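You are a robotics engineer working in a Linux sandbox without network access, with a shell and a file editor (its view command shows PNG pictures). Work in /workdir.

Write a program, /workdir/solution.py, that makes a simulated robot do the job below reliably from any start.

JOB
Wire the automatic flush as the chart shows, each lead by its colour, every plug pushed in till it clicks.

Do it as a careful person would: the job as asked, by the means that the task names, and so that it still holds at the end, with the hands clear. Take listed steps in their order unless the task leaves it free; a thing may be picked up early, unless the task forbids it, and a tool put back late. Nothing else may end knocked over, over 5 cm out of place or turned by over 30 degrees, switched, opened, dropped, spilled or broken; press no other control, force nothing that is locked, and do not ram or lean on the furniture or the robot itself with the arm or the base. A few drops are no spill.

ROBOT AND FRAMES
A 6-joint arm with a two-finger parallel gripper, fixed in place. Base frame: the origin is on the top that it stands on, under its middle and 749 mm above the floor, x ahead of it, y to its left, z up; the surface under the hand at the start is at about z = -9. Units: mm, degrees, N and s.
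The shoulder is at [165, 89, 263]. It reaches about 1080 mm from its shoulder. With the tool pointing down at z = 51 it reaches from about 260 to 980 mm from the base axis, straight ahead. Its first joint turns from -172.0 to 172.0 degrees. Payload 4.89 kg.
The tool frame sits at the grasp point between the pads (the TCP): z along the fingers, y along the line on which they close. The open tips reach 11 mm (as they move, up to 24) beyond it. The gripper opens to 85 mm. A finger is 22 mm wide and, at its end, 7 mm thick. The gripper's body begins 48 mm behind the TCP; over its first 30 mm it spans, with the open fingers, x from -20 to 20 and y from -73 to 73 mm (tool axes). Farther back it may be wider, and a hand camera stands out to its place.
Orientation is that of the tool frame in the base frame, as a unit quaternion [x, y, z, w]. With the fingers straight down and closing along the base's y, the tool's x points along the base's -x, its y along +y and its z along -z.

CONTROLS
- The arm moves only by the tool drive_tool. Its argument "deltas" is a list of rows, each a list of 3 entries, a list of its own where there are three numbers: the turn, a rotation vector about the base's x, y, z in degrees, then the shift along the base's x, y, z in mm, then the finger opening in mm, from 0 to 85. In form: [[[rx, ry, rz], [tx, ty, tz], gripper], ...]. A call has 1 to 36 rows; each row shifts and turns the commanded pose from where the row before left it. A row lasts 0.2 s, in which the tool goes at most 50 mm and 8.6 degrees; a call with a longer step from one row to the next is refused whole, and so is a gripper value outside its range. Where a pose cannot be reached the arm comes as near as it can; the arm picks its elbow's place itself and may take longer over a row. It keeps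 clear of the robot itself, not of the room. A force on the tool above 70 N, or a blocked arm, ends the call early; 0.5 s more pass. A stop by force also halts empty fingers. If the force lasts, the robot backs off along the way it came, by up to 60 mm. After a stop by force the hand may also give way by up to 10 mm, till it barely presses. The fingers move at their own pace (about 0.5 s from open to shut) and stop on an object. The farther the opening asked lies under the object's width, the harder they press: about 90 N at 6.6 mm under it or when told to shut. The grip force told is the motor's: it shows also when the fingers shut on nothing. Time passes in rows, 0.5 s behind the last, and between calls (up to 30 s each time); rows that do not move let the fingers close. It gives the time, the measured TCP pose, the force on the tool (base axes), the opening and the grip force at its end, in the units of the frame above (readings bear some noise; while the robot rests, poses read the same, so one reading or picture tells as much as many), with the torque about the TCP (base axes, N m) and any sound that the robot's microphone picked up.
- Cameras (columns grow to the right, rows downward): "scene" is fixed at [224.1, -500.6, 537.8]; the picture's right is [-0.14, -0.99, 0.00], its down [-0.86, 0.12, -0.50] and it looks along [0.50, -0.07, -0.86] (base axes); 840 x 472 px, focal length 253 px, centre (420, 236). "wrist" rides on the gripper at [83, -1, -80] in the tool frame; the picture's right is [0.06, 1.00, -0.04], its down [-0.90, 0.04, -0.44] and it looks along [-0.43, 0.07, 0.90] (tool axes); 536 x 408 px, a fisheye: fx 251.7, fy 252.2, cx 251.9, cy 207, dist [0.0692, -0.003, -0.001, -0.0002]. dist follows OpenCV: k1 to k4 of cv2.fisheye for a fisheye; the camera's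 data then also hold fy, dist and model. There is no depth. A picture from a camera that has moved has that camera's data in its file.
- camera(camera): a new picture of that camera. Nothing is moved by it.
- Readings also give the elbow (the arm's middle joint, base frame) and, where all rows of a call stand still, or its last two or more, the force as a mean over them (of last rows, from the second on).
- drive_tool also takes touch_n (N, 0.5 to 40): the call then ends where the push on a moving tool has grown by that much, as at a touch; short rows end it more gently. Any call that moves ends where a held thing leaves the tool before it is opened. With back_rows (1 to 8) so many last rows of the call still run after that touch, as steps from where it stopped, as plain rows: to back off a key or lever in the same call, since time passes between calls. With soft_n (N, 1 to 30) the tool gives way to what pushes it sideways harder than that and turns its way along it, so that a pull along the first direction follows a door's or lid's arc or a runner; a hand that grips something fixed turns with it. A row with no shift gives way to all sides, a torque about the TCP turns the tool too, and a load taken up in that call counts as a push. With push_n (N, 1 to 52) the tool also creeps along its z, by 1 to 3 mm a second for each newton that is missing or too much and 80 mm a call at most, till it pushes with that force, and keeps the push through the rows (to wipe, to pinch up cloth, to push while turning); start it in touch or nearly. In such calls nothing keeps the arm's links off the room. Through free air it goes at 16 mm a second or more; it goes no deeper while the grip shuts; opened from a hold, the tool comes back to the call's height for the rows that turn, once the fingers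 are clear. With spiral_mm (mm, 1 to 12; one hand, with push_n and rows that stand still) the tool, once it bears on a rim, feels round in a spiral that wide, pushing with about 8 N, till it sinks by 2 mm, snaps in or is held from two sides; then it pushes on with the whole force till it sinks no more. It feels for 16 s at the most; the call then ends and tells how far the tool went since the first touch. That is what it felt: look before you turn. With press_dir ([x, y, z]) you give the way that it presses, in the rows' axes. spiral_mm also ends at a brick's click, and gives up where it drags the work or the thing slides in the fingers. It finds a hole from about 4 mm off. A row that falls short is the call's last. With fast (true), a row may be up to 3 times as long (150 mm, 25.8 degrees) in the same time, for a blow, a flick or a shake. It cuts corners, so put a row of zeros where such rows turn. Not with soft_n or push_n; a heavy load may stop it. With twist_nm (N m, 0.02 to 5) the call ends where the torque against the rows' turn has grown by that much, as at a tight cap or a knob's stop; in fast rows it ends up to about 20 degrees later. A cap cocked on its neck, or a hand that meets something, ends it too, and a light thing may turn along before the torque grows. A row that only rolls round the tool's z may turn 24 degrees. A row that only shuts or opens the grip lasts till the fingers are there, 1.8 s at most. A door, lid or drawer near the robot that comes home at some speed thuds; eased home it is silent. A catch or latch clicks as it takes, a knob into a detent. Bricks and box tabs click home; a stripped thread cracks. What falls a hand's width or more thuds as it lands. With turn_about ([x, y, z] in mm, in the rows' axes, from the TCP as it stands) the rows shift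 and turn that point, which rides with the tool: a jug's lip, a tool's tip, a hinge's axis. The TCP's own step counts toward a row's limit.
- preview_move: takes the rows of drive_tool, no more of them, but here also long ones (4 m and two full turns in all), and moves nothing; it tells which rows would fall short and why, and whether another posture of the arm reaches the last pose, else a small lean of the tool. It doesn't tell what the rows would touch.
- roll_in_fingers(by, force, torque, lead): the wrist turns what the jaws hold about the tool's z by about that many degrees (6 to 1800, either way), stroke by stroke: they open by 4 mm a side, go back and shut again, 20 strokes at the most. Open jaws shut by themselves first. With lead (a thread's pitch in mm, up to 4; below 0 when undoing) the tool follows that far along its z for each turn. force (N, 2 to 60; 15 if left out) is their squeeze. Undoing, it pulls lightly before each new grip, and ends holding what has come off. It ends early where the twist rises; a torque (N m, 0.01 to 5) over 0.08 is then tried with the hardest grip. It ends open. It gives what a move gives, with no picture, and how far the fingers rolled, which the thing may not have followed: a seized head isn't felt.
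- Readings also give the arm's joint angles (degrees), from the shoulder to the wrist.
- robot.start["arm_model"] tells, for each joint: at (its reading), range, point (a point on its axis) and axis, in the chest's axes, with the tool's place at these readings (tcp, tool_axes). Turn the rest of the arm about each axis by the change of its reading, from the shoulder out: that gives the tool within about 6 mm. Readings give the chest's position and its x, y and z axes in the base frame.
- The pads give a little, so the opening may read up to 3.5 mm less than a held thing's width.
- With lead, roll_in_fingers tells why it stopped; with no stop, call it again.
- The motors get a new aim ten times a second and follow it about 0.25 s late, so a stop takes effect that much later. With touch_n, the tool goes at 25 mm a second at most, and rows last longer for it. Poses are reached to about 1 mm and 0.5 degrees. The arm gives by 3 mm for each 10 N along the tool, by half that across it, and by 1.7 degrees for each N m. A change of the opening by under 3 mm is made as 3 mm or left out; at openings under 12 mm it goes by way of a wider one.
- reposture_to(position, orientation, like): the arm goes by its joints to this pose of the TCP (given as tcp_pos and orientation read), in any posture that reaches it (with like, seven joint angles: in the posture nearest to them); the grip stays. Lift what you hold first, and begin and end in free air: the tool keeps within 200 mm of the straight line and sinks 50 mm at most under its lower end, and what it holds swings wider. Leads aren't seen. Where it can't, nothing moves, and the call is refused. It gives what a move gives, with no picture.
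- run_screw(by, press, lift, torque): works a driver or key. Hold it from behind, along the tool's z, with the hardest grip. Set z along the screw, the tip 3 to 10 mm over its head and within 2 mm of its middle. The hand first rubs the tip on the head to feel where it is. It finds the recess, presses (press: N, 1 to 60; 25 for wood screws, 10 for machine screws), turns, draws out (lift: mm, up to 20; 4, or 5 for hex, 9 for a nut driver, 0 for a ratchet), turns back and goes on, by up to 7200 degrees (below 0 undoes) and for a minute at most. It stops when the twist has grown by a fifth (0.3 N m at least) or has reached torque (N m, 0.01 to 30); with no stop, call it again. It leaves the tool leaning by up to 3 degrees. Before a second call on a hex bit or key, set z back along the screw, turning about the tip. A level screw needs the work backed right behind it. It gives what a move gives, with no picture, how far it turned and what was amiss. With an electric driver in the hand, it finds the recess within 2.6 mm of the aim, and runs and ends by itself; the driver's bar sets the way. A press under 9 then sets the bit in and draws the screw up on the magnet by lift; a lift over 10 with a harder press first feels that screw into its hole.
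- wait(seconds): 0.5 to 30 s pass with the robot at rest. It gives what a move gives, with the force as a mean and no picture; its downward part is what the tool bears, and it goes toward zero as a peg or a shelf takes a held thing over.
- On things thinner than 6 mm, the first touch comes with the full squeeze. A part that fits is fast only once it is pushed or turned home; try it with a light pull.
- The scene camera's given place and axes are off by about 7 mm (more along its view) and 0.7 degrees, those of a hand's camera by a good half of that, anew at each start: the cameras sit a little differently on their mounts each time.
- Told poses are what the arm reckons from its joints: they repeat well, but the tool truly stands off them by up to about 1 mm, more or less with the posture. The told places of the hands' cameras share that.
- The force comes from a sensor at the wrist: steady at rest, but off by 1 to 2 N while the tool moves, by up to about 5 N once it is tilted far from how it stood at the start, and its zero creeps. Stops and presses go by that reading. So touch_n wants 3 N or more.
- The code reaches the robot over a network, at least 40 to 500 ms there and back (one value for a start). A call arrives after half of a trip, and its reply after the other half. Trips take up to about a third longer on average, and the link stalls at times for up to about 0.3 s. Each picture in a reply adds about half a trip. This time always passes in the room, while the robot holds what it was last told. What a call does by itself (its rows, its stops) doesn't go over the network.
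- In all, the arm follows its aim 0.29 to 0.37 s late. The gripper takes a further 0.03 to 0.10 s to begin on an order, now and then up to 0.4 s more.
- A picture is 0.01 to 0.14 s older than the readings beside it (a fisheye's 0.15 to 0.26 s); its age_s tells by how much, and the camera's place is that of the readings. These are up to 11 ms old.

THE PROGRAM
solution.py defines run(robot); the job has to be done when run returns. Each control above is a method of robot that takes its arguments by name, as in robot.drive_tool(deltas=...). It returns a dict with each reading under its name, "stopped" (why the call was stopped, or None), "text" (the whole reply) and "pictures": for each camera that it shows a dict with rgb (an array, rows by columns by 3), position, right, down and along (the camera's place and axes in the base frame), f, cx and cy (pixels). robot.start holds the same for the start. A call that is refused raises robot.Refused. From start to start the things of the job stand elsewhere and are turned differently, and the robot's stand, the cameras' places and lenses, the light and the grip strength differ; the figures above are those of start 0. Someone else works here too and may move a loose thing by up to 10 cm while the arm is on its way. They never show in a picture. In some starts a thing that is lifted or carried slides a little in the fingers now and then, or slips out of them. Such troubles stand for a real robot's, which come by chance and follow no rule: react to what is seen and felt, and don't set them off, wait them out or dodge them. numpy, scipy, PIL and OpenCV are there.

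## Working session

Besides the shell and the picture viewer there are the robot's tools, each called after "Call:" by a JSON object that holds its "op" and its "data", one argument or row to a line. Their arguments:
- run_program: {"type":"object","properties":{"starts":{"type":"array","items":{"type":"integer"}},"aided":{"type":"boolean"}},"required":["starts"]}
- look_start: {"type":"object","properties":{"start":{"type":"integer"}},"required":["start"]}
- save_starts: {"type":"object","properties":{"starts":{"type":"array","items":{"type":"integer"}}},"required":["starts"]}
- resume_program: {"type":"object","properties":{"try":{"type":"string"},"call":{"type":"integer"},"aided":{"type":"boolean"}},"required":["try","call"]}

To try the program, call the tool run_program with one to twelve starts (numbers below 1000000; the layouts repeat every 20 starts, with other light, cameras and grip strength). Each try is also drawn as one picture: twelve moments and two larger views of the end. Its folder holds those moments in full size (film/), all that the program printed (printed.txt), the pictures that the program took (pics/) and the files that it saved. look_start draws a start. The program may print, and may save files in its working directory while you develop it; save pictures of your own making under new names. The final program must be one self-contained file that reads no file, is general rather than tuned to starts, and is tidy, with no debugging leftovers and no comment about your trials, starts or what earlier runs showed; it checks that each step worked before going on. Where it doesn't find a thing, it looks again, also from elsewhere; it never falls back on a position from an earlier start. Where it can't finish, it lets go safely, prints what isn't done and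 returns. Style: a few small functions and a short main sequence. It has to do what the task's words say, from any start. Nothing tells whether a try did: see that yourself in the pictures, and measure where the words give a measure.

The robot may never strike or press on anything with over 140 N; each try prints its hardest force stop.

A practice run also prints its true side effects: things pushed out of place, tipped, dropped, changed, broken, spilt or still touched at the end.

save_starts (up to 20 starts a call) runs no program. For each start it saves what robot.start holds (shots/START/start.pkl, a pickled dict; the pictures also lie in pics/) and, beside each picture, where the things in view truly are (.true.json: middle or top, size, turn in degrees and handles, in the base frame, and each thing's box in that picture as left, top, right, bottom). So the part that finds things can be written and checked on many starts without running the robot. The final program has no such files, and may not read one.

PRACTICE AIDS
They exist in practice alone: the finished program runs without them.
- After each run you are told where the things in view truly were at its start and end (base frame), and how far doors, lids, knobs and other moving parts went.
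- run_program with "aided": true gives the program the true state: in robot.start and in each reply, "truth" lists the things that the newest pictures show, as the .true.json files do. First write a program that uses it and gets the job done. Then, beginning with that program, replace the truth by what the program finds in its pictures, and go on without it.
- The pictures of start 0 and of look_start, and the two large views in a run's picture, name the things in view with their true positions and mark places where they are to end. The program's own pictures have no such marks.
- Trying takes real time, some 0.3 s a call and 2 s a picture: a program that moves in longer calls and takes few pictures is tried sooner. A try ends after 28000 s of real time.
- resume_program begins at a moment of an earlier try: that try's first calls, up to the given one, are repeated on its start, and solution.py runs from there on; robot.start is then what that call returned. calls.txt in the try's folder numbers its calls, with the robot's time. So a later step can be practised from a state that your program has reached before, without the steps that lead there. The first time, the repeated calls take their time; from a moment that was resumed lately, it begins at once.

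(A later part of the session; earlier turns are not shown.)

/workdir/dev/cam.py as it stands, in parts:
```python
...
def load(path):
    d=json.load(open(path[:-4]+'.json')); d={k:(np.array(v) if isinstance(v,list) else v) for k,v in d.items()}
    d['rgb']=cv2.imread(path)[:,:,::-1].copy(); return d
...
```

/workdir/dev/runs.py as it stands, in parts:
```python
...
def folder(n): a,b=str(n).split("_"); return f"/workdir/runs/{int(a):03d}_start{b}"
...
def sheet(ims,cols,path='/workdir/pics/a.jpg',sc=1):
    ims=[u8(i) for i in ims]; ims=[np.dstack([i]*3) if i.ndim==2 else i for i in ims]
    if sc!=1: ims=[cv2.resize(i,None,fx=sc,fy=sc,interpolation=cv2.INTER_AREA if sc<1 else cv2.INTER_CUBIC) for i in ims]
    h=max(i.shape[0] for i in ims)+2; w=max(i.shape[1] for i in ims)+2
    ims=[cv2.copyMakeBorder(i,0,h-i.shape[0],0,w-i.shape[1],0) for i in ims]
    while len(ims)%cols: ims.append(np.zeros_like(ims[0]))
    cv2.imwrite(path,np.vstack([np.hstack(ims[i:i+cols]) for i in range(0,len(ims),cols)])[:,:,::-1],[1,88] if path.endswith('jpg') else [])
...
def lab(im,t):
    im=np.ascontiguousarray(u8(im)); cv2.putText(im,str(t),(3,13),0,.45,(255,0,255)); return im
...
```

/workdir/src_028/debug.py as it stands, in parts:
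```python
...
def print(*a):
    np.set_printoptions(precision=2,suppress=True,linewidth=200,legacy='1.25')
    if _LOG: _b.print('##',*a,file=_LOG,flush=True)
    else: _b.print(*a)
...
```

Call:
{"op": "run_program", "data": {
  "starts": [1000,2001,3002,4003,5004,6005,7006,8007,9008,10009]
}}

```text
start 1000: the program ran to its end; ended at 796 s after 381 calls; force stops 0; side effects: none; picture: runs/029_start1000/film.png
truly, at the start (base frame, mm): yellow lead middle [426.0, -259.0, -6.0]; yellow plug middle [571.0, -253.0, -2.0], turned -98.0 degrees; yellow plug middle [563.0, -305.0, -2.0], turned 81.0 degrees; red lead middle [838.0, -68.0, -6.0]; red plug middle [723.0, -91.0, -2.0], turned -71.0 degrees; red plug middle [693.0, -143.0, -2.0], turned -58.0 degrees; green lead middle [831.0, -187.0, -6.0]; green plug middle [673.0, -179.0, -2.0], turned -82.0 degrees; green plug middle [720.0, -279.0, -2.0], turned -86.0 degrees; blue lead middle [306.0, -193.0, -5.0]; blue plug middle [431.0, -158.0, -2.0], turned -125.0 degrees; blue plug middle [455.0, -257.0, -2.0], turned 91.0 degrees; wiring chart middle [517.0, -591.0, 115.0], turned 179.0 degrees
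truly, at the end (base frame, mm): yellow lead middle [646.0, -247.0, 12.0]; yellow plug middle [612.0, -368.0, 40.0], turned 172.0 degrees; yellow plug middle [746.0, -358.0, 40.0], turned -8.0 degrees; red lead middle [723.0, -247.0, 15.0]; red plug middle [566.0, -372.0, 40.0], turned -177.0 degrees; red plug middle [896.0, -347.0, 40.0], turned 175.0 degrees; green lead middle [326.0, -312.0, 21.0]; green plug middle [189.0, -398.0, 40.0], turned -180.0 degrees; green plug middle [518.0, -375.0, 40.0], turned -172.0 degrees; blue lead middle [344.0, -331.0, 13.0]; blue plug middle [338.0, -388.0, 40.0], turned -174.0 degrees; blue plug middle [472.0, -379.0, 40.0], turned -63.0 degrees; carton of fuses middle [21.0, -574.0, 13.0], turned -126.0 degrees; wiring chart middle [517.0, -591.0, 115.0], turned 179.0 degrees
All eight plugs are home.

start 2001: the program ran to its end; ended at 803 s after 387 calls; force stops 0; side effects: none; picture: runs/029_start2001/film.png
truly, at the start (base frame, mm): yellow lead middle [420.0, -316.0, -5.0]; yellow plug middle [537.0, -238.0, -1.0], turned -66.0 degrees; yellow plug middle [577.0, -334.0, -1.0], turned 88.0 degrees; red lead middle [750.0, -110.0, -5.0]; red plug middle [587.0, -81.0, -1.0], turned 81.0 degrees; red plug middle [636.0, -170.0, -1.0], turned -84.0 degrees; green lead middle [791.0, -230.0, -5.0]; green plug middle [678.0, -225.0, -1.0], turned 150.0 degrees; green plug middle [643.0, -290.0, -1.0], turned 95.0 degrees; blue lead middle [340.0, -181.0, -5.0]; blue plug middle [505.0, -179.0, -1.0], turned 115.0 degrees; blue plug middle [430.0, -186.0, -1.0], turned -68.0 degrees
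truly, at the end (base frame, mm): yellow lead middle [653.0, -207.0, 12.0]; yellow plug middle [768.0, -323.0, 40.0], turned -169.0 degrees; yellow plug middle [632.0, -337.0, 40.0], turned -175.0 degrees; red lead middle [770.0, -263.0, 14.0]; red plug middle [917.0, -307.0, 40.0], turned -175.0 degrees; red plug middle [587.0, -342.0, 40.0], turned 35.0 degrees; green lead middle [332.0, -311.0, 34.0]; green plug middle [211.0, -381.0, 40.0], turned 43.0 degrees; green plug middle [540.0, -347.0, 40.0], turned -177.0 degrees; blue lead middle [410.0, -234.0, 13.0]; blue plug middle [360.0, -366.0, 40.0], turned -160.0 degrees; blue plug middle [496.0, -352.0, 40.0], turned -176.0 degrees; carton of fuses middle [113.0, -597.0, 13.0], turned 180.0 degrees
All eight plugs are home.

start 3002: the program ran to its end; ended at 643 s after 325 calls; force stops 0; side effects: none; picture: runs/029_start3002/film.png
truly, at the start (base frame, mm): yellow lead middle [235.0, -647.0, -1.0]; yellow plug middle [144.0, -533.0, 3.0], turned 28.0 degrees; yellow plug middle [191.0, -508.0, 3.0], turned -152.0 degrees; red lead middle [139.0, -309.0, -1.0]; red plug middle [64.0, -445.0, 3.0], turned -25.0 degrees; red plug middle [176.0, -455.0, 3.0], turned 178.0 degrees; green lead middle [291.0, -372.0, -1.0]; green plug middle [281.0, -483.0, 3.0], turned -20.0 degrees; green plug middle [255.0, -534.0, 3.0], turned 161.0 degrees; blue lead middle [220.0, -723.0, 0.0]; blue plug middle [220.0, -599.0, 3.0], turned -26.0 degrees; blue plug middle [281.0, -573.0, 3.0], turned -31.0 degrees
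truly, at the end (base frame, mm): yellow lead middle [302.0, -353.0, 17.0]; yellow plug middle [350.0, -477.0, 46.0], turned 53.0 degrees; red lead middle [275.0, -328.0, 26.0]; red plug middle [346.0, -526.0, 46.0], turned -97.0 degrees; green lead middle [213.0, -735.0, 23.0]; green plug middle [312.0, -904.0, 47.0], turned 84.0 degrees; green plug middle [341.0, -575.0, 46.0], turned -100.0 degrees; blue lead middle [194.0, -697.0, 17.0]; blue plug middle [337.0, -624.0, 46.0], turned -94.0 degrees; blue plug middle [325.0, -755.0, 46.0], turned -88.0 degrees; carton of fuses middle [477.0, -1067.0, 17.0], turned -27.0 degrees
All eight plugs are home.

start 4003: the program ran to its end; ended at 1153 s after 483 calls; force stops 0; side effects: none; picture: runs/029_start4003/film.png
truly, at the start (base frame, mm): yellow lead middle [81.0, -628.0, 1.0]; yellow plug middle [141.0, -498.0, 5.0], turned -61.0 degrees; yellow plug middle [244.0, -602.0, 5.0], turned -92.0 degrees; red lead middle [94.0, -313.0, 1.0]; red plug middle [73.0, -465.0, 5.0], turned 17.0 degrees; red plug middle [124.0, -443.0, 5.0], turned -9.0 degrees; green lead middle [336.0, -316.0, 1.0]; green plug middle [304.0, -405.0, 5.0], turned -14.0 degrees; green plug middle [295.0, -482.0, 5.0], turned 136.0 degrees; blue lead middle [294.0, -774.0, 1.0]; blue plug middle [257.0, -633.0, 5.0], turned -162.0 degrees; blue plug middle [351.0, -634.0, 5.0], turned -10.0 degrees; wiring chart middle [594.0, -476.0, 127.0], turned -87.0 degrees
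truly, at the end (base frame, mm): yellow lead middle [235.0, -391.0, 19.0]; yellow plug middle [364.0, -473.0, 47.0], turned -92.0 degrees; red lead middle [265.0, -337.0, 23.0]; red plug middle [360.0, -519.0, 47.0], turned 91.0 degrees; green lead middle [263.0, -722.0, 21.0]; green plug middle [355.0, -565.0, 47.0], turned 88.0 degrees; green plug middle [322.0, -895.0, 47.0], turned -124.0 degrees; blue lead middle [283.0, -711.0, 22.0]; blue plug middle [350.0, -611.0, 48.0], turned 79.0 degrees; blue plug middle [336.0, -746.0, 48.0], turned 82.0 degrees; carton of fuses middle [464.0, -1081.0, 20.0], turned -111.0 degrees
All eight plugs are home.

start 5004: the program ran to its end; ended at 1379 s after 601 calls; force stops 0; side effects: none; picture: runs/029_start5004/film.png
truly, at the start (base frame, mm): yellow lead middle [448.0, 147.0, -2.0]; yellow plug middle [553.0, 171.0, 1.0], turned 84.0 degrees; yellow plug middle [601.0, 205.0, 1.0], turned 96.0 degrees; red lead middle [581.0, 335.0, -4.0]; red plug middle [444.0, 269.0, 1.0], turned 123.0 degrees; red plug middle [495.0, 223.0, 1.0], turned 148.0 degrees; green lead middle [687.0, 247.0, -4.0]; green plug middle [656.0, 106.0, 1.0], turned -9.0 degrees; green plug middle [676.0, 102.0, 1.0], turned 167.0 degrees; blue lead middle [371.0, -83.0, -4.0]; blue plug middle [463.0, 14.0, 1.0], turned 135.0 degrees; blue plug middle [495.0, 8.0, 1.0], turned -41.0 degrees; wiring chart middle [820.0, -131.0, 120.0], turned -138.0 degrees; carton of fuses middle [426.0, -485.0, 16.0], turned -140.0 degrees
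truly, at the end (base frame, mm): yellow lead middle [668.0, 245.0, 17.0]; yellow plug middle [707.0, 111.0, 45.0], turned 34.0 degrees; yellow plug middle [806.0, 193.0, 46.0], turned -138.0 degrees; red lead middle [769.0, 262.0, 27.0]; red plug middle [920.0, 290.0, 46.0], turned -140.0 degrees; red plug middle [668.0, 78.0, 46.0], turned -141.0 degrees; green lead middle [433.0, 26.0, 21.0]; green plug middle [378.0, -168.0, 46.0], turned -141.0 degrees; green plug middle [629.0, 45.0, 46.0], turned 40.0 degrees; blue lead middle [447.0, 71.0, 14.0]; blue plug middle [590.0, 12.0, 46.0], turned -137.0 degrees; blue plug middle [492.0, -71.0, 46.0], turned 27.0 degrees; carton of fuses middle [426.0, -485.0, 16.0], turned -140.0 degrees
All eight plugs are home.

start 6005: the program ran to its end; ended at 834 s after 411 calls; force stops 0; side effects: none; picture: runs/029_start6005/film.png
truly, at the start (base frame, mm): yellow lead middle [172.0, -681.0, 2.0]; yellow plug middle [182.0, -536.0, 6.0], turned -6.0 degrees; yellow plug middle [259.0, -561.0, 6.0], turned 152.0 degrees; red lead middle [169.0, -233.0, 2.0]; red plug middle [148.0, -356.0, 6.0], turned -155.0 degrees; red plug middle [250.0, -380.0, 6.0], turned -156.0 degrees; green lead middle [316.0, -335.0, 2.0]; green plug middle [283.0, -421.0, 6.0], turned -161.0 degrees; green plug middle [285.0, -508.0, 6.0], turned 163.0 degrees; blue lead middle [335.0, -841.0, 3.0]; blue plug middle [334.0, -691.0, 6.0], turned -61.0 degrees; blue plug middle [332.0, -719.0, 6.0], turned 18.0 degrees; wiring chart middle [618.0, -524.0, 137.0], turned -92.0 degrees
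truly, at the end (base frame, mm): yellow lead middle [269.0, -380.0, 23.0]; yellow plug middle [368.0, -355.0, 48.0], turned -91.0 degrees; yellow plug middle [366.0, -491.0, 47.0], turned 74.0 degrees; red lead middle [266.0, -371.0, 27.0]; red plug middle [372.0, -205.0, 47.0], turned -106.0 degrees; red plug middle [365.0, -537.0, 48.0], turned 89.0 degrees; green lead middle [249.0, -746.0, 22.0]; green plug middle [357.0, -915.0, 47.0], turned 90.0 degrees; green plug middle [364.0, -583.0, 47.0], turned -95.0 degrees; blue lead middle [250.0, -711.0, 21.0]; blue plug middle [363.0, -629.0, 47.0], turned 81.0 degrees; blue plug middle [360.0, -765.0, 48.0], turned -92.0 degrees; carton of fuses middle [576.0, -1026.0, 22.0], turned -23.0 degrees
All eight plugs are home.

start 7006: the program ran to its end; ended at 1166 s after 502 calls; force stops 0; side effects: none; picture: runs/029_start7006/film.png
truly, at the start (base frame, mm): yellow lead middle [235.0, -645.0, 3.0]; yellow plug middle [193.0, -474.0, 6.0], turned 5.0 degrees; yellow plug middle [303.0, -538.0, 6.0], turned -11.0 degrees; red lead middle [226.0, -285.0, 2.0]; red plug middle [154.0, -397.0, 6.0], turned -39.0 degrees; red plug middle [231.0, -444.0, 6.0], turned -179.0 degrees; green lead middle [310.0, -300.0, 2.0]; green plug middle [264.0, -450.0, 6.0], turned -1.0 degrees; green plug middle [330.0, -433.0, 6.0], turned -17.0 degrees; blue lead middle [240.0, -810.0, 3.0]; blue plug middle [243.0, -667.0, 6.0], turned -162.0 degrees; blue plug middle [265.0, -678.0, 7.0], turned -58.0 degrees
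truly, at the end (base frame, mm): yellow lead middle [243.0, -395.0, 19.0]; yellow plug middle [376.0, -447.0, 50.0], turned -82.0 degrees; red lead middle [275.0, -333.0, 23.0]; red plug middle [374.0, -496.0, 50.0], turned 89.0 degrees; green lead middle [264.0, -704.0, 31.0]; green plug middle [372.0, -545.0, 50.0], turned -94.0 degrees; green plug middle [358.0, -875.0, 50.0], turned -92.0 degrees; blue lead middle [306.0, -608.0, 22.0]; blue plug middle [370.0, -594.0, 50.0], turned -91.0 degrees; blue plug middle [365.0, -725.0, 50.0], turned 89.0 degrees; carton of fuses middle [582.0, -1034.0, 69.0], turned -21.0 degrees; wiring chart middle [608.0, -588.0, 131.0], turned -86.0 degrees
All eight plugs are home.

start 8007: the program ran to its end; ended at 812 s after 381 calls; force stops 0; side effects: none; picture: runs/029_start8007/film.png
truly, at the start (base frame, mm): yellow lead middle [187.0, -710.0, -6.0]; yellow plug middle [83.0, -614.0, -2.0], turned -131.0 degrees; yellow plug middle [183.0, -551.0, -2.0], turned 11.0 degrees; red lead middle [204.0, -328.0, -6.0]; red plug middle [129.0, -426.0, -2.0], turned 178.0 degrees; red plug middle [179.0, -488.0, -2.0], turned -43.0 degrees; green lead middle [271.0, -412.0, -5.0]; green plug middle [284.0, -488.0, -2.0], turned 37.0 degrees; green plug middle [249.0, -589.0, -2.0], turned -179.0 degrees; blue lead middle [209.0, -832.0, -5.0]; blue plug middle [259.0, -706.0, -2.0], turned -60.0 degrees; blue plug middle [346.0, -750.0, -2.0], turned -36.0 degrees; wiring chart middle [608.0, -543.0, 122.0], turned -90.0 degrees
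truly, at the end (base frame, mm): yellow lead middle [351.0, -450.0, 31.0]; yellow plug middle [362.0, -339.0, 41.0], turned -91.0 degrees; yellow plug middle [360.0, -472.0, 41.0], turned -96.0 degrees; red lead middle [299.0, -336.0, 18.0]; red plug middle [364.0, -189.0, 41.0], turned -67.0 degrees; red plug middle [359.0, -520.0, 41.0], turned -103.0 degrees; green lead middle [260.0, -753.0, 15.0]; green plug middle [354.0, -899.0, 41.0], turned 87.0 degrees; green plug middle [359.0, -568.0, 41.0], turned -131.0 degrees; blue lead middle [230.0, -672.0, 12.0]; blue plug middle [356.0, -749.0, 40.0], turned 84.0 degrees; blue plug middle [358.0, -616.0, 40.0], turned -85.0 degrees; carton of fuses middle [549.0, -1019.0, 12.0], turned -128.0 degrees
All eight plugs are home.

start 9008: the program ran to its end; ended at 898 s after 399 calls; force stops 0; side effects: none; picture: runs/029_start9008/film.png
truly, at the start (base frame, mm): yellow lead middle [381.0, -259.0, -4.0]; yellow plug middle [520.0, -212.0, 0.0], turned 98.0 degrees; yellow plug middle [528.0, -265.0, -1.0], turned 98.0 degrees; red lead middle [732.0, -153.0, -5.0]; red plug middle [650.0, -36.0, 0.0], turned 50.0 degrees; red plug middle [600.0, -80.0, 0.0], turned 68.0 degrees; green lead middle [816.0, -282.0, -5.0]; green plug middle [678.0, -226.0, 0.0], turned -108.0 degrees; green plug middle [669.0, -290.0, 0.0], turned 89.0 degrees; blue lead middle [319.0, -292.0, -2.0]; blue plug middle [422.0, -185.0, -1.0], turned 132.0 degrees; blue plug middle [480.0, -314.0, -1.0], turned 85.0 degrees
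truly, at the end (base frame, mm): yellow lead middle [690.0, -216.0, 10.0]; yellow plug middle [758.0, -349.0, 44.0], turned -173.0 degrees; yellow plug middle [629.0, -354.0, 44.0], turned -1.0 degrees; red lead middle [721.0, -278.0, 30.0]; red plug middle [908.0, -343.0, 44.0], turned 3.0 degrees; red plug middle [579.0, -356.0, 45.0], turned -143.0 degrees; green lead middle [360.0, -281.0, 12.0]; green plug middle [198.0, -372.0, 44.0], turned -179.0 degrees; green plug middle [528.0, -358.0, 44.0], turned 178.0 degrees; blue lead middle [397.0, -237.0, 24.0]; blue plug middle [477.0, -360.0, 44.0], turned 5.0 degrees; blue plug middle [348.0, -366.0, 45.0], turned 2.0 degrees; carton of fuses middle [44.0, -563.0, 15.0], turned 168.0 degrees
All eight plugs are home.

start 10009: the program ran to its end; ended at 824 s after 403 calls; force stops 0; side effects: none; picture: runs/029_start10009/film.png
truly, at the start (base frame, mm): yellow lead middle [214.0, -603.0, 2.0]; yellow plug middle [191.0, -452.0, 7.0], turned 6.0 degrees; yellow plug middle [272.0, -472.0, 7.0], turned -16.0 degrees; red lead middle [109.0, -431.0, 2.0]; red plug middle [57.0, -576.0, 7.0], turned 154.0 degrees; red plug middle [112.0, -565.0, 7.0], turned -22.0 degrees; green lead middle [329.0, -396.0, 2.0]; green plug middle [294.0, -531.0, 7.0], turned 175.0 degrees; green plug middle [309.0, -541.0, 7.0], turned -14.0 degrees; blue lead middle [256.0, -779.0, 2.0]; blue plug middle [315.0, -642.0, 7.0], turned 139.0 degrees; blue plug middle [331.0, -676.0, 7.0], turned -172.0 degrees
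truly, at the end (base frame, mm): yellow lead middle [237.0, -407.0, 22.0]; yellow plug middle [360.0, -466.0, 50.0], turned -91.0 degrees; yellow plug middle [365.0, -334.0, 50.0], turned 67.0 degrees; red lead middle [279.0, -324.0, 36.0]; red plug middle [370.0, -184.0, 50.0], turned -92.0 degrees; red plug middle [359.0, -515.0, 50.0], turned -101.0 degrees; green lead middle [262.0, -726.0, 29.0]; green plug middle [357.0, -565.0, 50.0], turned 112.0 degrees; green plug middle [347.0, -893.0, 50.0], turned -125.0 degrees; blue lead middle [313.0, -689.0, 16.0]; blue plug middle [352.0, -744.0, 50.0], turned 85.0 degrees; blue plug middle [356.0, -613.0, 50.0], turned -94.0 degrees; carton of fuses middle [534.0, -1058.0, 73.0], turned -149.0 degrees
All eight plugs are home.
```

```bash
cd /workdir/dev && cat > t27.py <<'E'
from runs import *
ims=[]
for n in sys.argv[1:]:
    fs=sorted(glob.glob(folder(n)+'/pics/*wrist.png'),key=lambda f:int(f.split('/')[-1].split('_')[0]))[-8:]
    for f in fs: ims.append(lab(cv2.imread(f)[::-1,::-1,::-1][150:330,190:380],n))
sheet(ims,8)
E
python t27.py 29_3002 29_4003 29_7006 29_5004; cd ..; head -5 runs/029_start5004/calls.txt | cut -c1-250; for d in runs/029_*; do echo $d $(grep -c -i "left the tool" $d/calls.txt) $(grep -c -i thud $d/calls.txt); done; ls runs/029_start5004
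```

```text
1 1.2 s drive_tool
2 2.3 s drive_tool
3 3.9 s drive_tool
4 5.0 s drive_tool
5 5.2 s camera
runs/029_start1000 0 0
runs/029_start10009 0 0
runs/029_start2001 0 0
runs/029_start3002 0 0
runs/029_start4003 0 0
runs/029_start5004 0 0
runs/029_start6005 0 0
runs/029_start7006 0 0
runs/029_start8007 0 0
runs/029_start9008 0 0
calls.txt
film
film.png
pics
printed.txt
solution.py
```

View /workdir/pics/a.jpg

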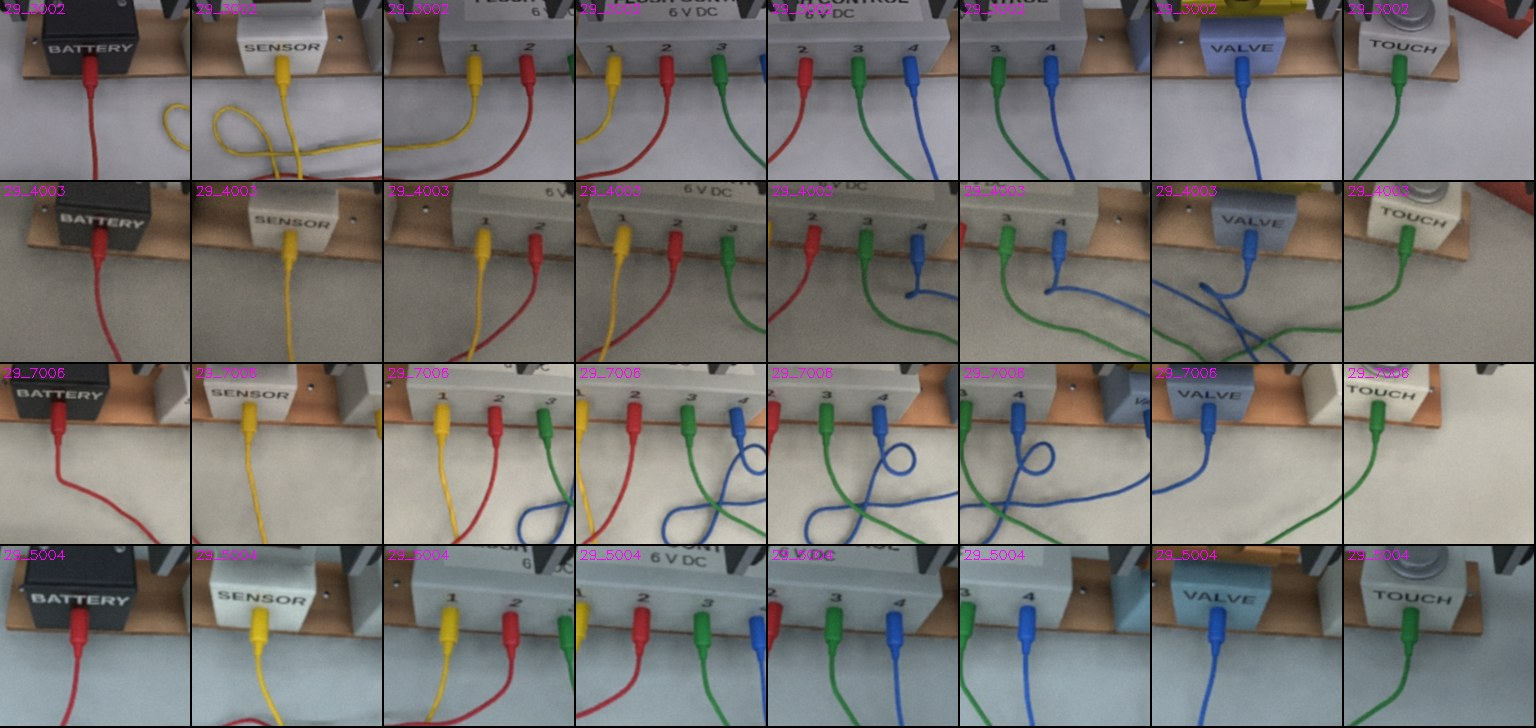

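Call:
{"op": "run_program", "data": {
  "starts": [11010,12011,13012,14013,15014,16015,17016,18017,19018,20019]
}}

```text
start 11010: the program ran to its end; ended at 696 s after 343 calls; force stops 0; side effects: none; picture: runs/030_start11010/film.png
truly, at the start (base frame, mm): yellow lead middle [56.0, -740.0, -2.0]; yellow plug middle [107.0, -609.0, 2.0], turned -25.0 degrees; yellow plug middle [153.0, -630.0, 2.0], turned -58.0 degrees; red lead middle [76.0, -307.0, -2.0]; red plug middle [120.0, -427.0, 2.0], turned -131.0 degrees; red plug middle [171.0, -432.0, 2.0], turned -158.0 degrees; green lead middle [261.0, -344.0, -2.0]; green plug middle [242.0, -488.0, 2.0], turned 3.0 degrees; green plug middle [293.0, -486.0, 2.0], turned -178.0 degrees; blue lead middle [268.0, -738.0, -2.0]; blue plug middle [203.0, -590.0, 2.0], turned -172.0 degrees; blue plug middle [326.0, -604.0, 2.0], turned -179.0 degrees
truly, at the end (base frame, mm): yellow lead middle [270.0, -421.0, 20.0]; yellow plug middle [377.0, -339.0, 45.0], turned -96.0 degrees; yellow plug middle [373.0, -473.0, 44.0], turned 64.0 degrees; red lead middle [265.0, -351.0, 17.0]; red plug middle [372.0, -520.0, 44.0], turned -110.0 degrees; green lead middle [268.0, -745.0, 20.0]; green plug middle [361.0, -899.0, 44.0], turned 90.0 degrees; green plug middle [371.0, -568.0, 44.0], turned -116.0 degrees; blue lead middle [297.0, -719.0, 16.0]; blue plug middle [365.0, -749.0, 44.0], turned 91.0 degrees; blue plug middle [369.0, -615.0, 45.0], turned 86.0 degrees; carton of fuses middle [547.0, -1063.0, 19.0], turned -128.0 degrees
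All eight plugs are home.

start 12011: the program ran to its end; ended at 947 s after 417 calls; force stops 0; side effects: none; picture: runs/030_start12011/film.png
truly, at the start (base frame, mm): yellow lead middle [379.0, -284.0, -4.0]; yellow plug middle [491.0, -325.0, -1.0], turned 105.0 degrees; yellow plug middle [530.0, -275.0, -1.0], turned 105.0 degrees; red lead middle [652.0, -134.0, -5.0]; red plug middle [499.0, -156.0, -1.0], turned 101.0 degrees; red plug middle [541.0, -222.0, -1.0], turned 119.0 degrees; green lead middle [811.0, -310.0, -5.0]; green plug middle [718.0, -238.0, -1.0], turned 101.0 degrees; green plug middle [634.0, -340.0, -1.0], turned 86.0 degrees; blue lead middle [259.0, -268.0, -5.0]; blue plug middle [385.0, -337.0, -1.0], turned -71.0 degrees; blue plug middle [344.0, -365.0, -1.0], turned 58.0 degrees
truly, at the end (base frame, mm): yellow lead middle [591.0, -327.0, 28.0]; yellow plug middle [596.0, -408.0, 42.0], turned 177.0 degrees; yellow plug middle [730.0, -409.0, 43.0], turned 179.0 degrees; red lead middle [742.0, -340.0, 20.0]; red plug middle [880.0, -411.0, 42.0], turned 180.0 degrees; red plug middle [549.0, -407.0, 42.0], turned 177.0 degrees; green lead middle [344.0, -318.0, 16.0]; green plug middle [170.0, -403.0, 42.0], turned 177.0 degrees; green plug middle [500.0, -407.0, 42.0], turned 171.0 degrees; blue lead middle [420.0, -296.0, 14.0]; blue plug middle [320.0, -404.0, 42.0], turned -179.0 degrees; blue plug middle [453.0, -406.0, 42.0], turned -3.0 degrees; carton of fuses middle [7.0, -646.0, 51.0], turned 179.0 degrees
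All eight plugs are home.

start 13012: the program ran to its end; ended at 1036 s after 441 calls; force stops 0; side effects: none; picture: runs/030_start13012/film.png
truly, at the start (base frame, mm): yellow lead middle [399.0, -234.0, 2.0]; yellow plug middle [539.0, -220.0, 5.0], turned -91.0 degrees; yellow plug middle [538.0, -273.0, 5.0], turned 88.0 degrees; red lead middle [653.0, -72.0, 1.0]; red plug middle [507.0, -135.0, 5.0], turned -56.0 degrees; red plug middle [559.0, -150.0, 5.0], turned -79.0 degrees; green lead middle [743.0, -267.0, 1.0]; green plug middle [617.0, -254.0, 5.0], turned -77.0 degrees; green plug middle [588.0, -283.0, 5.0], turned 70.0 degrees; blue lead middle [287.0, -283.0, 1.0]; blue plug middle [393.0, -217.0, 5.0], turned -121.0 degrees; blue plug middle [449.0, -333.0, 5.0], turned 91.0 degrees
truly, at the end (base frame, mm): 
All eight plugs are home.

start 14013: the program ran to its end; ended at 1067 s after 475 calls; force stops 0; side effects: none; picture: runs/030_start14013/film.png
truly, at the start (base frame, mm): yellow lead middle [448.0, -266.0, -3.0]; yellow plug middle [550.0, -162.0, 1.0], turned -134.0 degrees; yellow plug middle [581.0, -204.0, 1.0], turned 125.0 degrees; red lead middle [745.0, -52.0, -4.0]; red plug middle [613.0, -118.0, 1.0], turned 116.0 degrees; red plug middle [627.0, -129.0, 1.0], turned 119.0 degrees; green lead middle [922.0, -305.0, -4.0]; green plug middle [801.0, -252.0, 1.0], turned 63.0 degrees; green plug middle [767.0, -329.0, 1.0], turned 87.0 degrees; blue lead middle [424.0, -222.0, -2.0]; blue plug middle [561.0, -275.0, 0.0], turned 60.0 degrees; blue plug middle [519.0, -321.0, 1.0], turned 77.0 degrees
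truly, at the end (base frame, mm): yellow lead middle [634.0, -222.0, 16.0]; yellow plug middle [770.0, -324.0, 44.0], turned -1.0 degrees; yellow plug middle [639.0, -329.0, 44.0], turned -6.0 degrees; red lead middle [780.0, -248.0, 23.0]; red plug middle [920.0, -319.0, 44.0], turned -179.0 degrees; red plug middle [590.0, -331.0, 45.0], turned -156.0 degrees; green lead middle [377.0, -267.0, 39.0]; green plug middle [211.0, -345.0, 44.0], turned 3.0 degrees; green plug middle [541.0, -333.0, 44.0], turned 178.0 degrees; blue lead middle [472.0, -220.0, 25.0]; blue plug middle [492.0, -334.0, 44.0], turned 163.0 degrees; blue plug middle [361.0, -339.0, 44.0], turned 4.0 degrees; carton of fuses middle [84.0, -526.0, 16.0], turned -122.0 degrees; wiring chart middle [503.0, -535.0, 119.0], turned -178.0 degrees
All eight plugs are home.

start 15014: the program ran to its end; ended at 916 s after 387 calls; force stops 0; side effects: none; picture: runs/030_start15014/film.png
truly, at the start (base frame, mm): yellow lead middle [454.0, -211.0, -7.0]; yellow plug middle [600.0, -229.0, -2.0], turned -117.0 degrees; yellow plug middle [571.0, -309.0, -2.0], turned 59.0 degrees; red lead middle [876.0, -90.0, -7.0]; red plug middle [728.0, -111.0, -2.0], turned 99.0 degrees; red plug middle [752.0, -143.0, -2.0], turned 106.0 degrees; green lead middle [806.0, -246.0, -7.0]; green plug middle [662.0, -209.0, -2.0], turned -101.0 degrees; green plug middle [667.0, -264.0, -2.0], turned 110.0 degrees; blue lead middle [293.0, -309.0, -7.0]; blue plug middle [420.0, -220.0, -2.0], turned -78.0 degrees; blue plug middle [441.0, -334.0, -2.0], turned 124.0 degrees
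truly, at the end (base frame, mm): yellow lead middle [685.0, -219.0, 13.0]; yellow plug middle [629.0, -348.0, 42.0], turned -104.0 degrees; yellow plug middle [759.0, -346.0, 42.0], turned -177.0 degrees; red lead middle [770.0, -264.0, 22.0]; red plug middle [909.0, -342.0, 42.0], turned -179.0 degrees; red plug middle [579.0, -349.0, 42.0], turned -180.0 degrees; green lead middle [364.0, -239.0, 15.0]; green plug middle [199.0, -357.0, 42.0], turned 177.0 degrees; green plug middle [529.0, -350.0, 42.0], turned 180.0 degrees; blue lead middle [361.0, -261.0, 15.0]; blue plug middle [349.0, -354.0, 42.0], turned 8.0 degrees; blue plug middle [478.0, -351.0, 42.0], turned -166.0 degrees; carton of fuses middle [53.0, -581.0, 71.0], turned 100.0 degrees
All eight plugs are home.

start 16015: the program ran to its end; ended at 866 s after 397 calls; force stops 0; side effects: none; picture: runs/030_start16015/film.png
truly, at the start (base frame, mm): yellow lead middle [56.0, -671.0, -2.0]; yellow plug middle [112.0, -528.0, 2.0], turned -26.0 degrees; yellow plug middle [186.0, -604.0, 2.0], turned -63.0 degrees; red lead middle [179.0, -325.0, -2.0]; red plug middle [180.0, -475.0, 2.0], turned -8.0 degrees; red plug middle [122.0, -441.0, 1.0], turned -178.0 degrees; green lead middle [262.0, -375.0, -2.0]; green plug middle [247.0, -543.0, 2.0], turned 19.0 degrees; green plug middle [299.0, -479.0, 2.0], turned 168.0 degrees; blue lead middle [293.0, -785.0, -2.0]; blue plug middle [327.0, -666.0, 2.0], turned 174.0 degrees; blue plug middle [350.0, -643.0, 2.0], turned 4.0 degrees
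truly, at the end (base frame, mm): yellow lead middle [282.0, -455.0, 24.0]; yellow plug middle [371.0, -449.0, 43.0], turned 76.0 degrees; red lead middle [320.0, -303.0, 16.0]; red plug middle [367.0, -494.0, 43.0], turned 94.0 degrees; green lead middle [237.0, -690.0, 16.0]; green plug middle [334.0, -870.0, 43.0], turned 93.0 degrees; green plug middle [362.0, -540.0, 43.0], turned -97.0 degrees; blue lead middle [248.0, -590.0, 22.0]; blue plug middle [359.0, -586.0, 43.0], turned 85.0 degrees; blue plug middle [347.0, -721.0, 43.0], turned -98.0 degrees; carton of fuses middle [576.0, -1027.0, 19.0], turned -129.0 degrees
All eight plugs are home.

start 17016: the program ran to its end; ended at 872 s after 418 calls; force stops 0; side effects: none; picture: runs/030_start17016/film.png
truly, at the start (base frame, mm): yellow lead middle [389.0, -184.0, -4.0]; yellow plug middle [516.0, -118.0, 0.0], turned -81.0 degrees; yellow plug middle [545.0, -207.0, 0.0], turned 93.0 degrees; red lead middle [745.0, -57.0, -2.0]; red plug middle [652.0, -120.0, 0.0], turned -33.0 degrees; red plug middle [609.0, -137.0, 0.0], turned 148.0 degrees; green lead middle [782.0, -183.0, -4.0]; green plug middle [626.0, -210.0, 0.0], turned -60.0 degrees; green plug middle [713.0, -327.0, 0.0], turned 137.0 degrees; blue lead middle [430.0, -311.0, -4.0]; blue plug middle [548.0, -245.0, 0.0], turned 101.0 degrees; blue plug middle [590.0, -315.0, 0.0], turned -86.0 degrees
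truly, at the end (base frame, mm): yellow lead middle [691.0, -217.0, 15.0]; yellow plug middle [756.0, -355.0, 43.0], turned -174.0 degrees; yellow plug middle [624.0, -355.0, 43.0], turned -82.0 degrees; red lead middle [740.0, -261.0, 28.0]; red plug middle [906.0, -355.0, 44.0], turned 180.0 degrees; red plug middle [575.0, -355.0, 44.0], turned 1.0 degrees; green lead middle [346.0, -260.0, 16.0]; green plug middle [196.0, -357.0, 43.0], turned 177.0 degrees; green plug middle [526.0, -356.0, 43.0], turned 19.0 degrees; blue lead middle [376.0, -269.0, 11.0]; blue plug middle [478.0, -356.0, 44.0], turned -14.0 degrees; blue plug middle [346.0, -356.0, 44.0], turned -180.0 degrees; carton of fuses middle [12.0, -528.0, 68.0], turned -16.0 degrees
All eight plugs are home.

start 18017: the program ran to its end; ended at 771 s after 380 calls; force stops 0; side effects: none; picture: runs/030_start18017/film.png
truly, at the start (base frame, mm): yellow lead middle [401.0, -284.0, -7.0]; yellow plug middle [542.0, -248.0, -3.0], turned -86.0 degrees; yellow plug middle [545.0, -300.0, -3.0], turned 93.0 degrees; red lead middle [898.0, -182.0, -7.0]; red plug middle [743.0, -212.0, -3.0], turned 96.0 degrees; green lead middle [836.0, -270.0, -7.0]; green plug middle [682.0, -217.0, -3.0], turned -109.0 degrees; green plug middle [720.0, -276.0, -3.0], turned -121.0 degrees; blue lead middle [285.0, -200.0, -6.0]; blue plug middle [441.0, -214.0, -3.0], turned 73.0 degrees; blue plug middle [389.0, -278.0, -3.0], turned 102.0 degrees; wiring chart middle [464.0, -586.0, 128.0], turned -175.0 degrees
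truly, at the end (base frame, mm): yellow lead middle [625.0, -274.0, 12.0]; yellow plug middle [628.0, -346.0, 38.0], turned -171.0 degrees; yellow plug middle [763.0, -345.0, 39.0], turned -178.0 degrees; red lead middle [747.0, -233.0, 12.0]; red plug middle [581.0, -346.0, 39.0], turned 43.0 degrees; green lead middle [368.0, -234.0, 13.0]; green plug middle [204.0, -347.0, 39.0], turned 146.0 degrees; green plug middle [534.0, -346.0, 39.0], turned 12.0 degrees; blue lead middle [420.0, -223.0, 12.0]; blue plug middle [353.0, -347.0, 39.0], turned -178.0 degrees; blue plug middle [488.0, -346.0, 39.0], turned 1.0 degrees; carton of fuses middle [23.0, -502.0, 14.0], turned -113.0 degrees; wiring chart middle [464.0, -586.0, 128.0], turned -175.0 degrees
All eight plugs are home.

start 19018: the program ran to its end; ended at 726 s after 351 calls; force stops 0; side effects: none; picture: runs/030_start19018/film.png
truly, at the start (base frame, mm): yellow lead middle [241.0, -200.0, 4.0]; yellow plug middle [371.0, -180.0, 5.0], turned -111.0 degrees; yellow plug middle [386.0, -216.0, 5.0], turned -111.0 degrees; red lead middle [708.0, -268.0, 3.0]; red plug middle [572.0, -192.0, 5.0], turned -129.0 degrees; red plug middle [608.0, -207.0, 6.0], turned 46.0 degrees; green lead middle [631.0, -348.0, 2.0]; green plug middle [475.0, -359.0, 5.0], turned -59.0 degrees; green plug middle [519.0, -426.0, 5.0], turned 99.0 degrees; blue lead middle [282.0, -237.0, 3.0]; blue plug middle [407.0, -308.0, 5.0], turned 35.0 degrees; blue plug middle [384.0, -333.0, 5.0], turned 63.0 degrees
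truly, at the end (base frame, mm): yellow lead middle [559.0, -365.0, 24.0]; yellow plug middle [687.0, -478.0, 47.0], turned 175.0 degrees; yellow plug middle [552.0, -464.0, 47.0], turned 13.0 degrees; red lead middle [676.0, -394.0, 32.0]; red plug middle [507.0, -460.0, 47.0], turned -180.0 degrees; green lead middle [307.0, -355.0, 30.0]; green plug middle [461.0, -456.0, 47.0], turned 10.0 degrees; green plug middle [131.0, -422.0, 47.0], turned -178.0 degrees; blue lead middle [387.0, -316.0, 20.0]; blue plug middle [415.0, -451.0, 47.0], turned -24.0 degrees; blue plug middle [280.0, -437.0, 47.0], turned -7.0 degrees; carton of fuses middle [-32.0, -664.0, 72.0], turned 128.0 degrees; wiring chart middle [353.0, -682.0, 136.0], turned -180.0 degrees
All eight plugs are home.

start 20019: the program ran to its end; ended at 966 s after 425 calls; force stops 0; side effects: none; picture: runs/030_start20019/film.png
truly, at the start (base frame, mm): yellow lead middle [203.0, -682.0, 0.0]; yellow plug middle [140.0, -553.0, 4.0], turned 28.0 degrees; yellow plug middle [189.0, -539.0, 4.0], turned -179.0 degrees; red lead middle [168.0, -319.0, 0.0]; red plug middle [101.0, -456.0, 4.0], turned 169.0 degrees; red plug middle [196.0, -464.0, 4.0], turned 168.0 degrees; green lead middle [308.0, -419.0, 0.0]; green plug middle [355.0, -573.0, 4.0], turned 32.0 degrees; green plug middle [367.0, -519.0, 4.0], turned 1.0 degrees; blue lead middle [312.0, -779.0, 0.0]; blue plug middle [289.0, -634.0, 4.0], turned -2.0 degrees; blue plug middle [336.0, -646.0, 4.0], turned -146.0 degrees; wiring chart middle [648.0, -439.0, 125.0], turned -90.0 degrees
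truly, at the end (base frame, mm): yellow lead middle [287.0, -353.0, 20.0]; yellow plug middle [391.0, -445.0, 46.0], turned -95.0 degrees; yellow plug middle [392.0, -309.0, 45.0], turned 79.0 degrees; red lead middle [295.0, -321.0, 30.0]; red plug middle [394.0, -160.0, 46.0], turned -98.0 degrees; red plug middle [391.0, -491.0, 46.0], turned -109.0 degrees; green lead middle [281.0, -707.0, 19.0]; green plug middle [387.0, -869.0, 46.0], turned 94.0 degrees; green plug middle [390.0, -538.0, 46.0], turned -90.0 degrees; blue lead middle [336.0, -648.0, 16.0]; blue plug middle [388.0, -719.0, 46.0], turned 157.0 degrees; blue plug middle [390.0, -584.0, 46.0], turned -92.0 degrees; carton of fuses middle [633.0, -1040.0, 21.0], turned -112.0 degrees
All eight plugs are home.
```

```bash
cd /workdir/dev && python t27.py 30_11010 30_13012 30_16015 30_18017 30_19018 && cat > t28.py <<'E'
from runs import *
import json
n=sys.argv[1]
fs=sorted(glob.glob(folder(n)+'/pics/*wrist.png'),key=lambda f:int(f.split('/')[-1].split('_')[0]))[15:-8]
ims=[]
for f in fs:
    j=json.load(open(f[:-3]+'json')); 
    if j['position'][2]>380: ims.append(lab(cv2.imread(f)[::-1,::-1,::-1][130:400,90:480],f.split('/')[-1][:3]))
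print(len(ims)); sheet(ims,5,'/workdir/pics/b.jpg')
E
python t28.py 29_5004; cd ..; md5sum solution.py runs/030_start20019/solution.py runs/029_start1000/solution.py; cut -d' ' -f4- runs/029_*/calls.txt runs/030_*/calls.txt | sort | uniq -c
```

```text
23
55df91abb0192d130952bb05cb79bca7  solution.py
55df91abb0192d130952bb05cb79bca7  runs/030_start20019/solution.py
55df91abb0192d130952bb05cb79bca7  runs/029_start1000/solution.py
   1156 camera
   7151 drive_tool
```

View /workdir/pics/a.jpg

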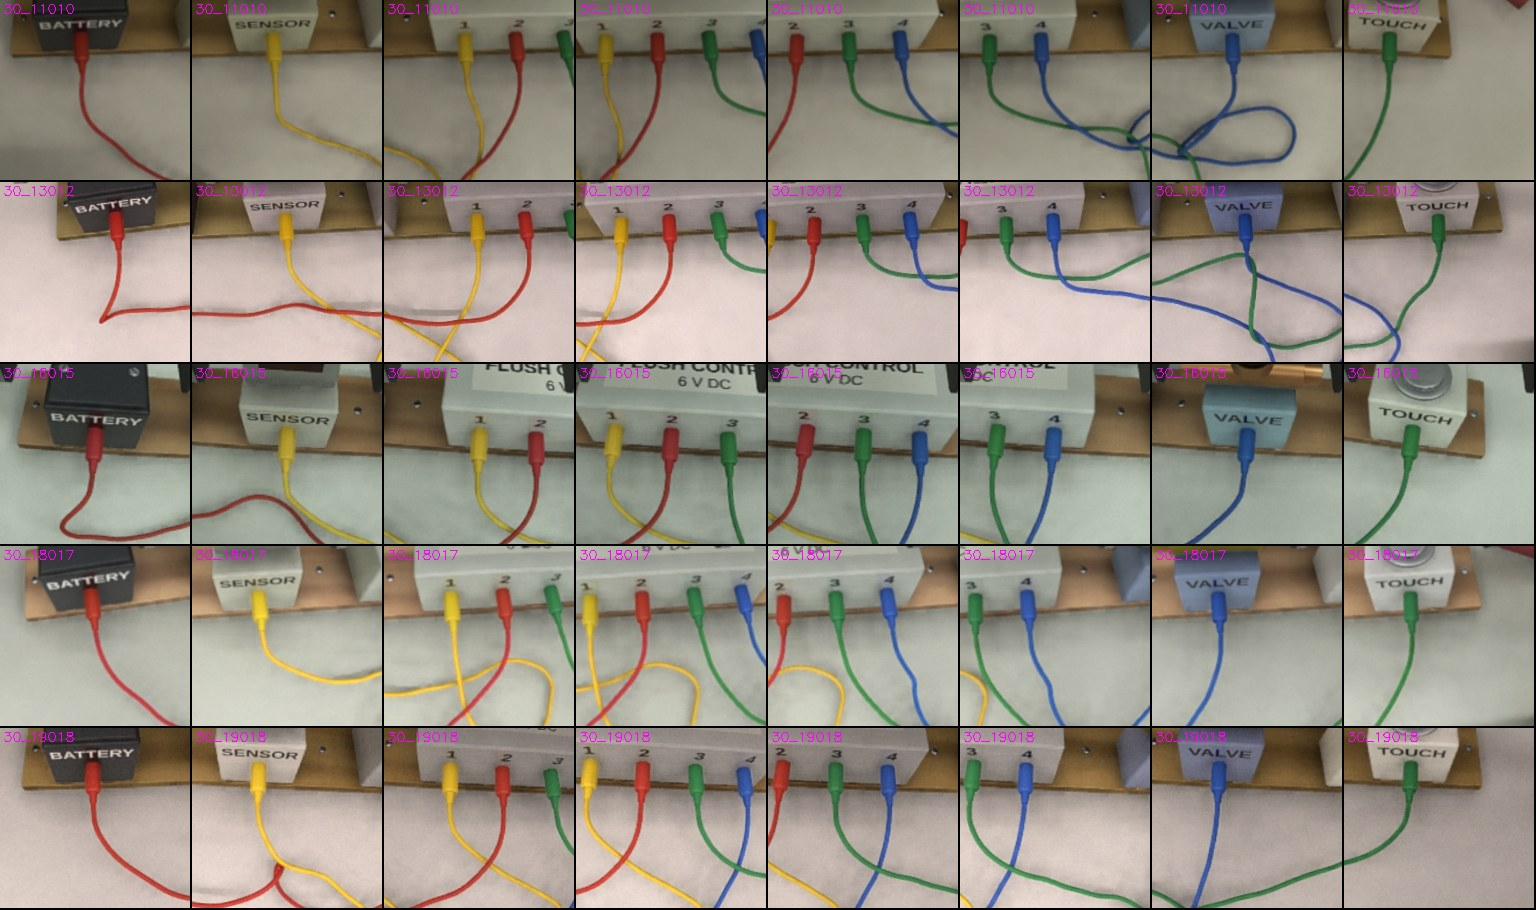

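View /workdir/pics/b.jpg

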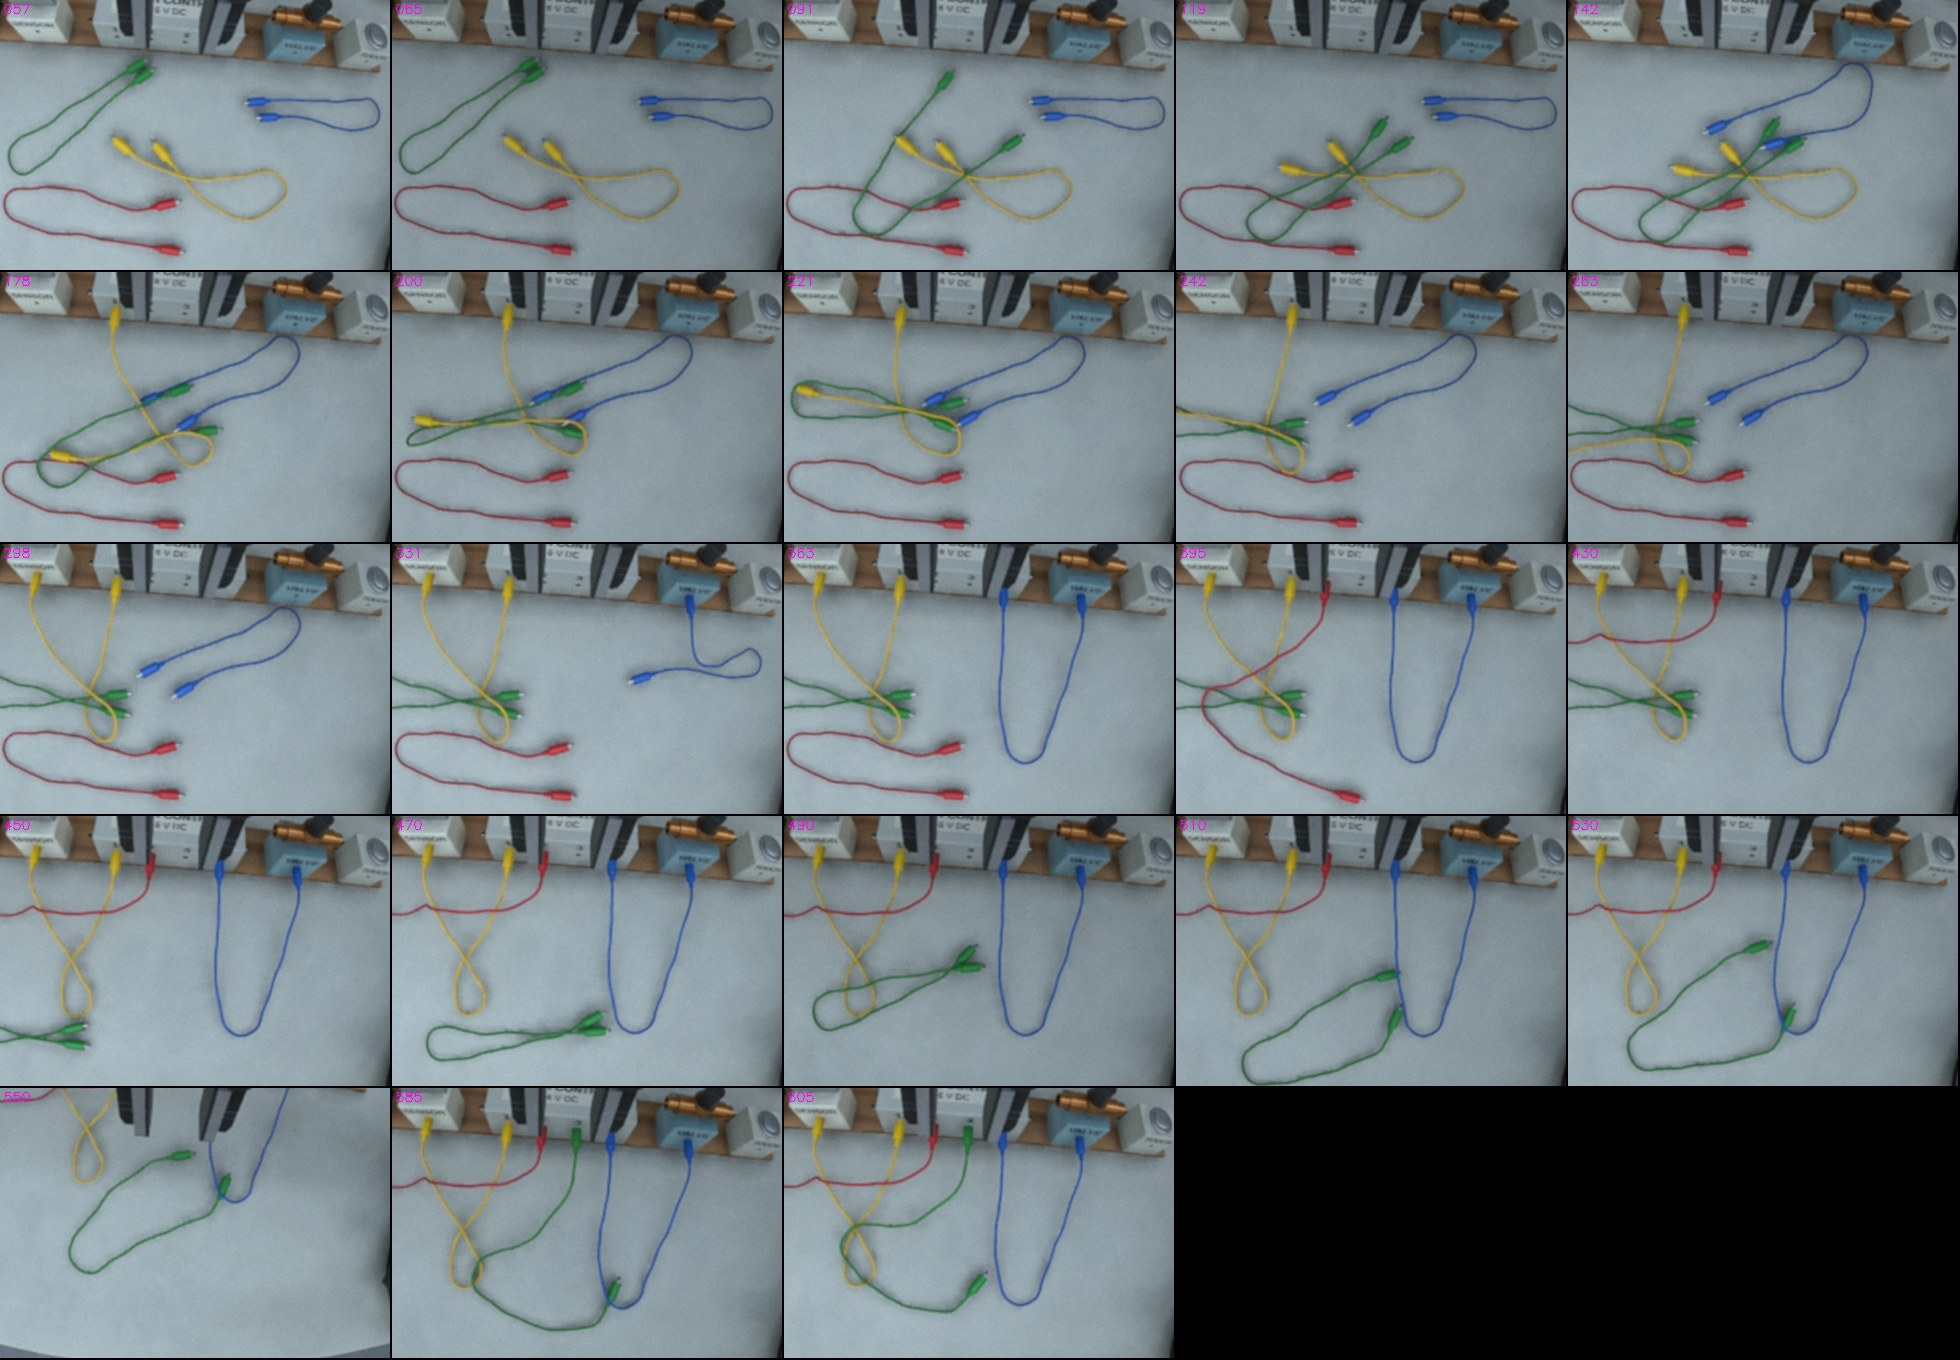

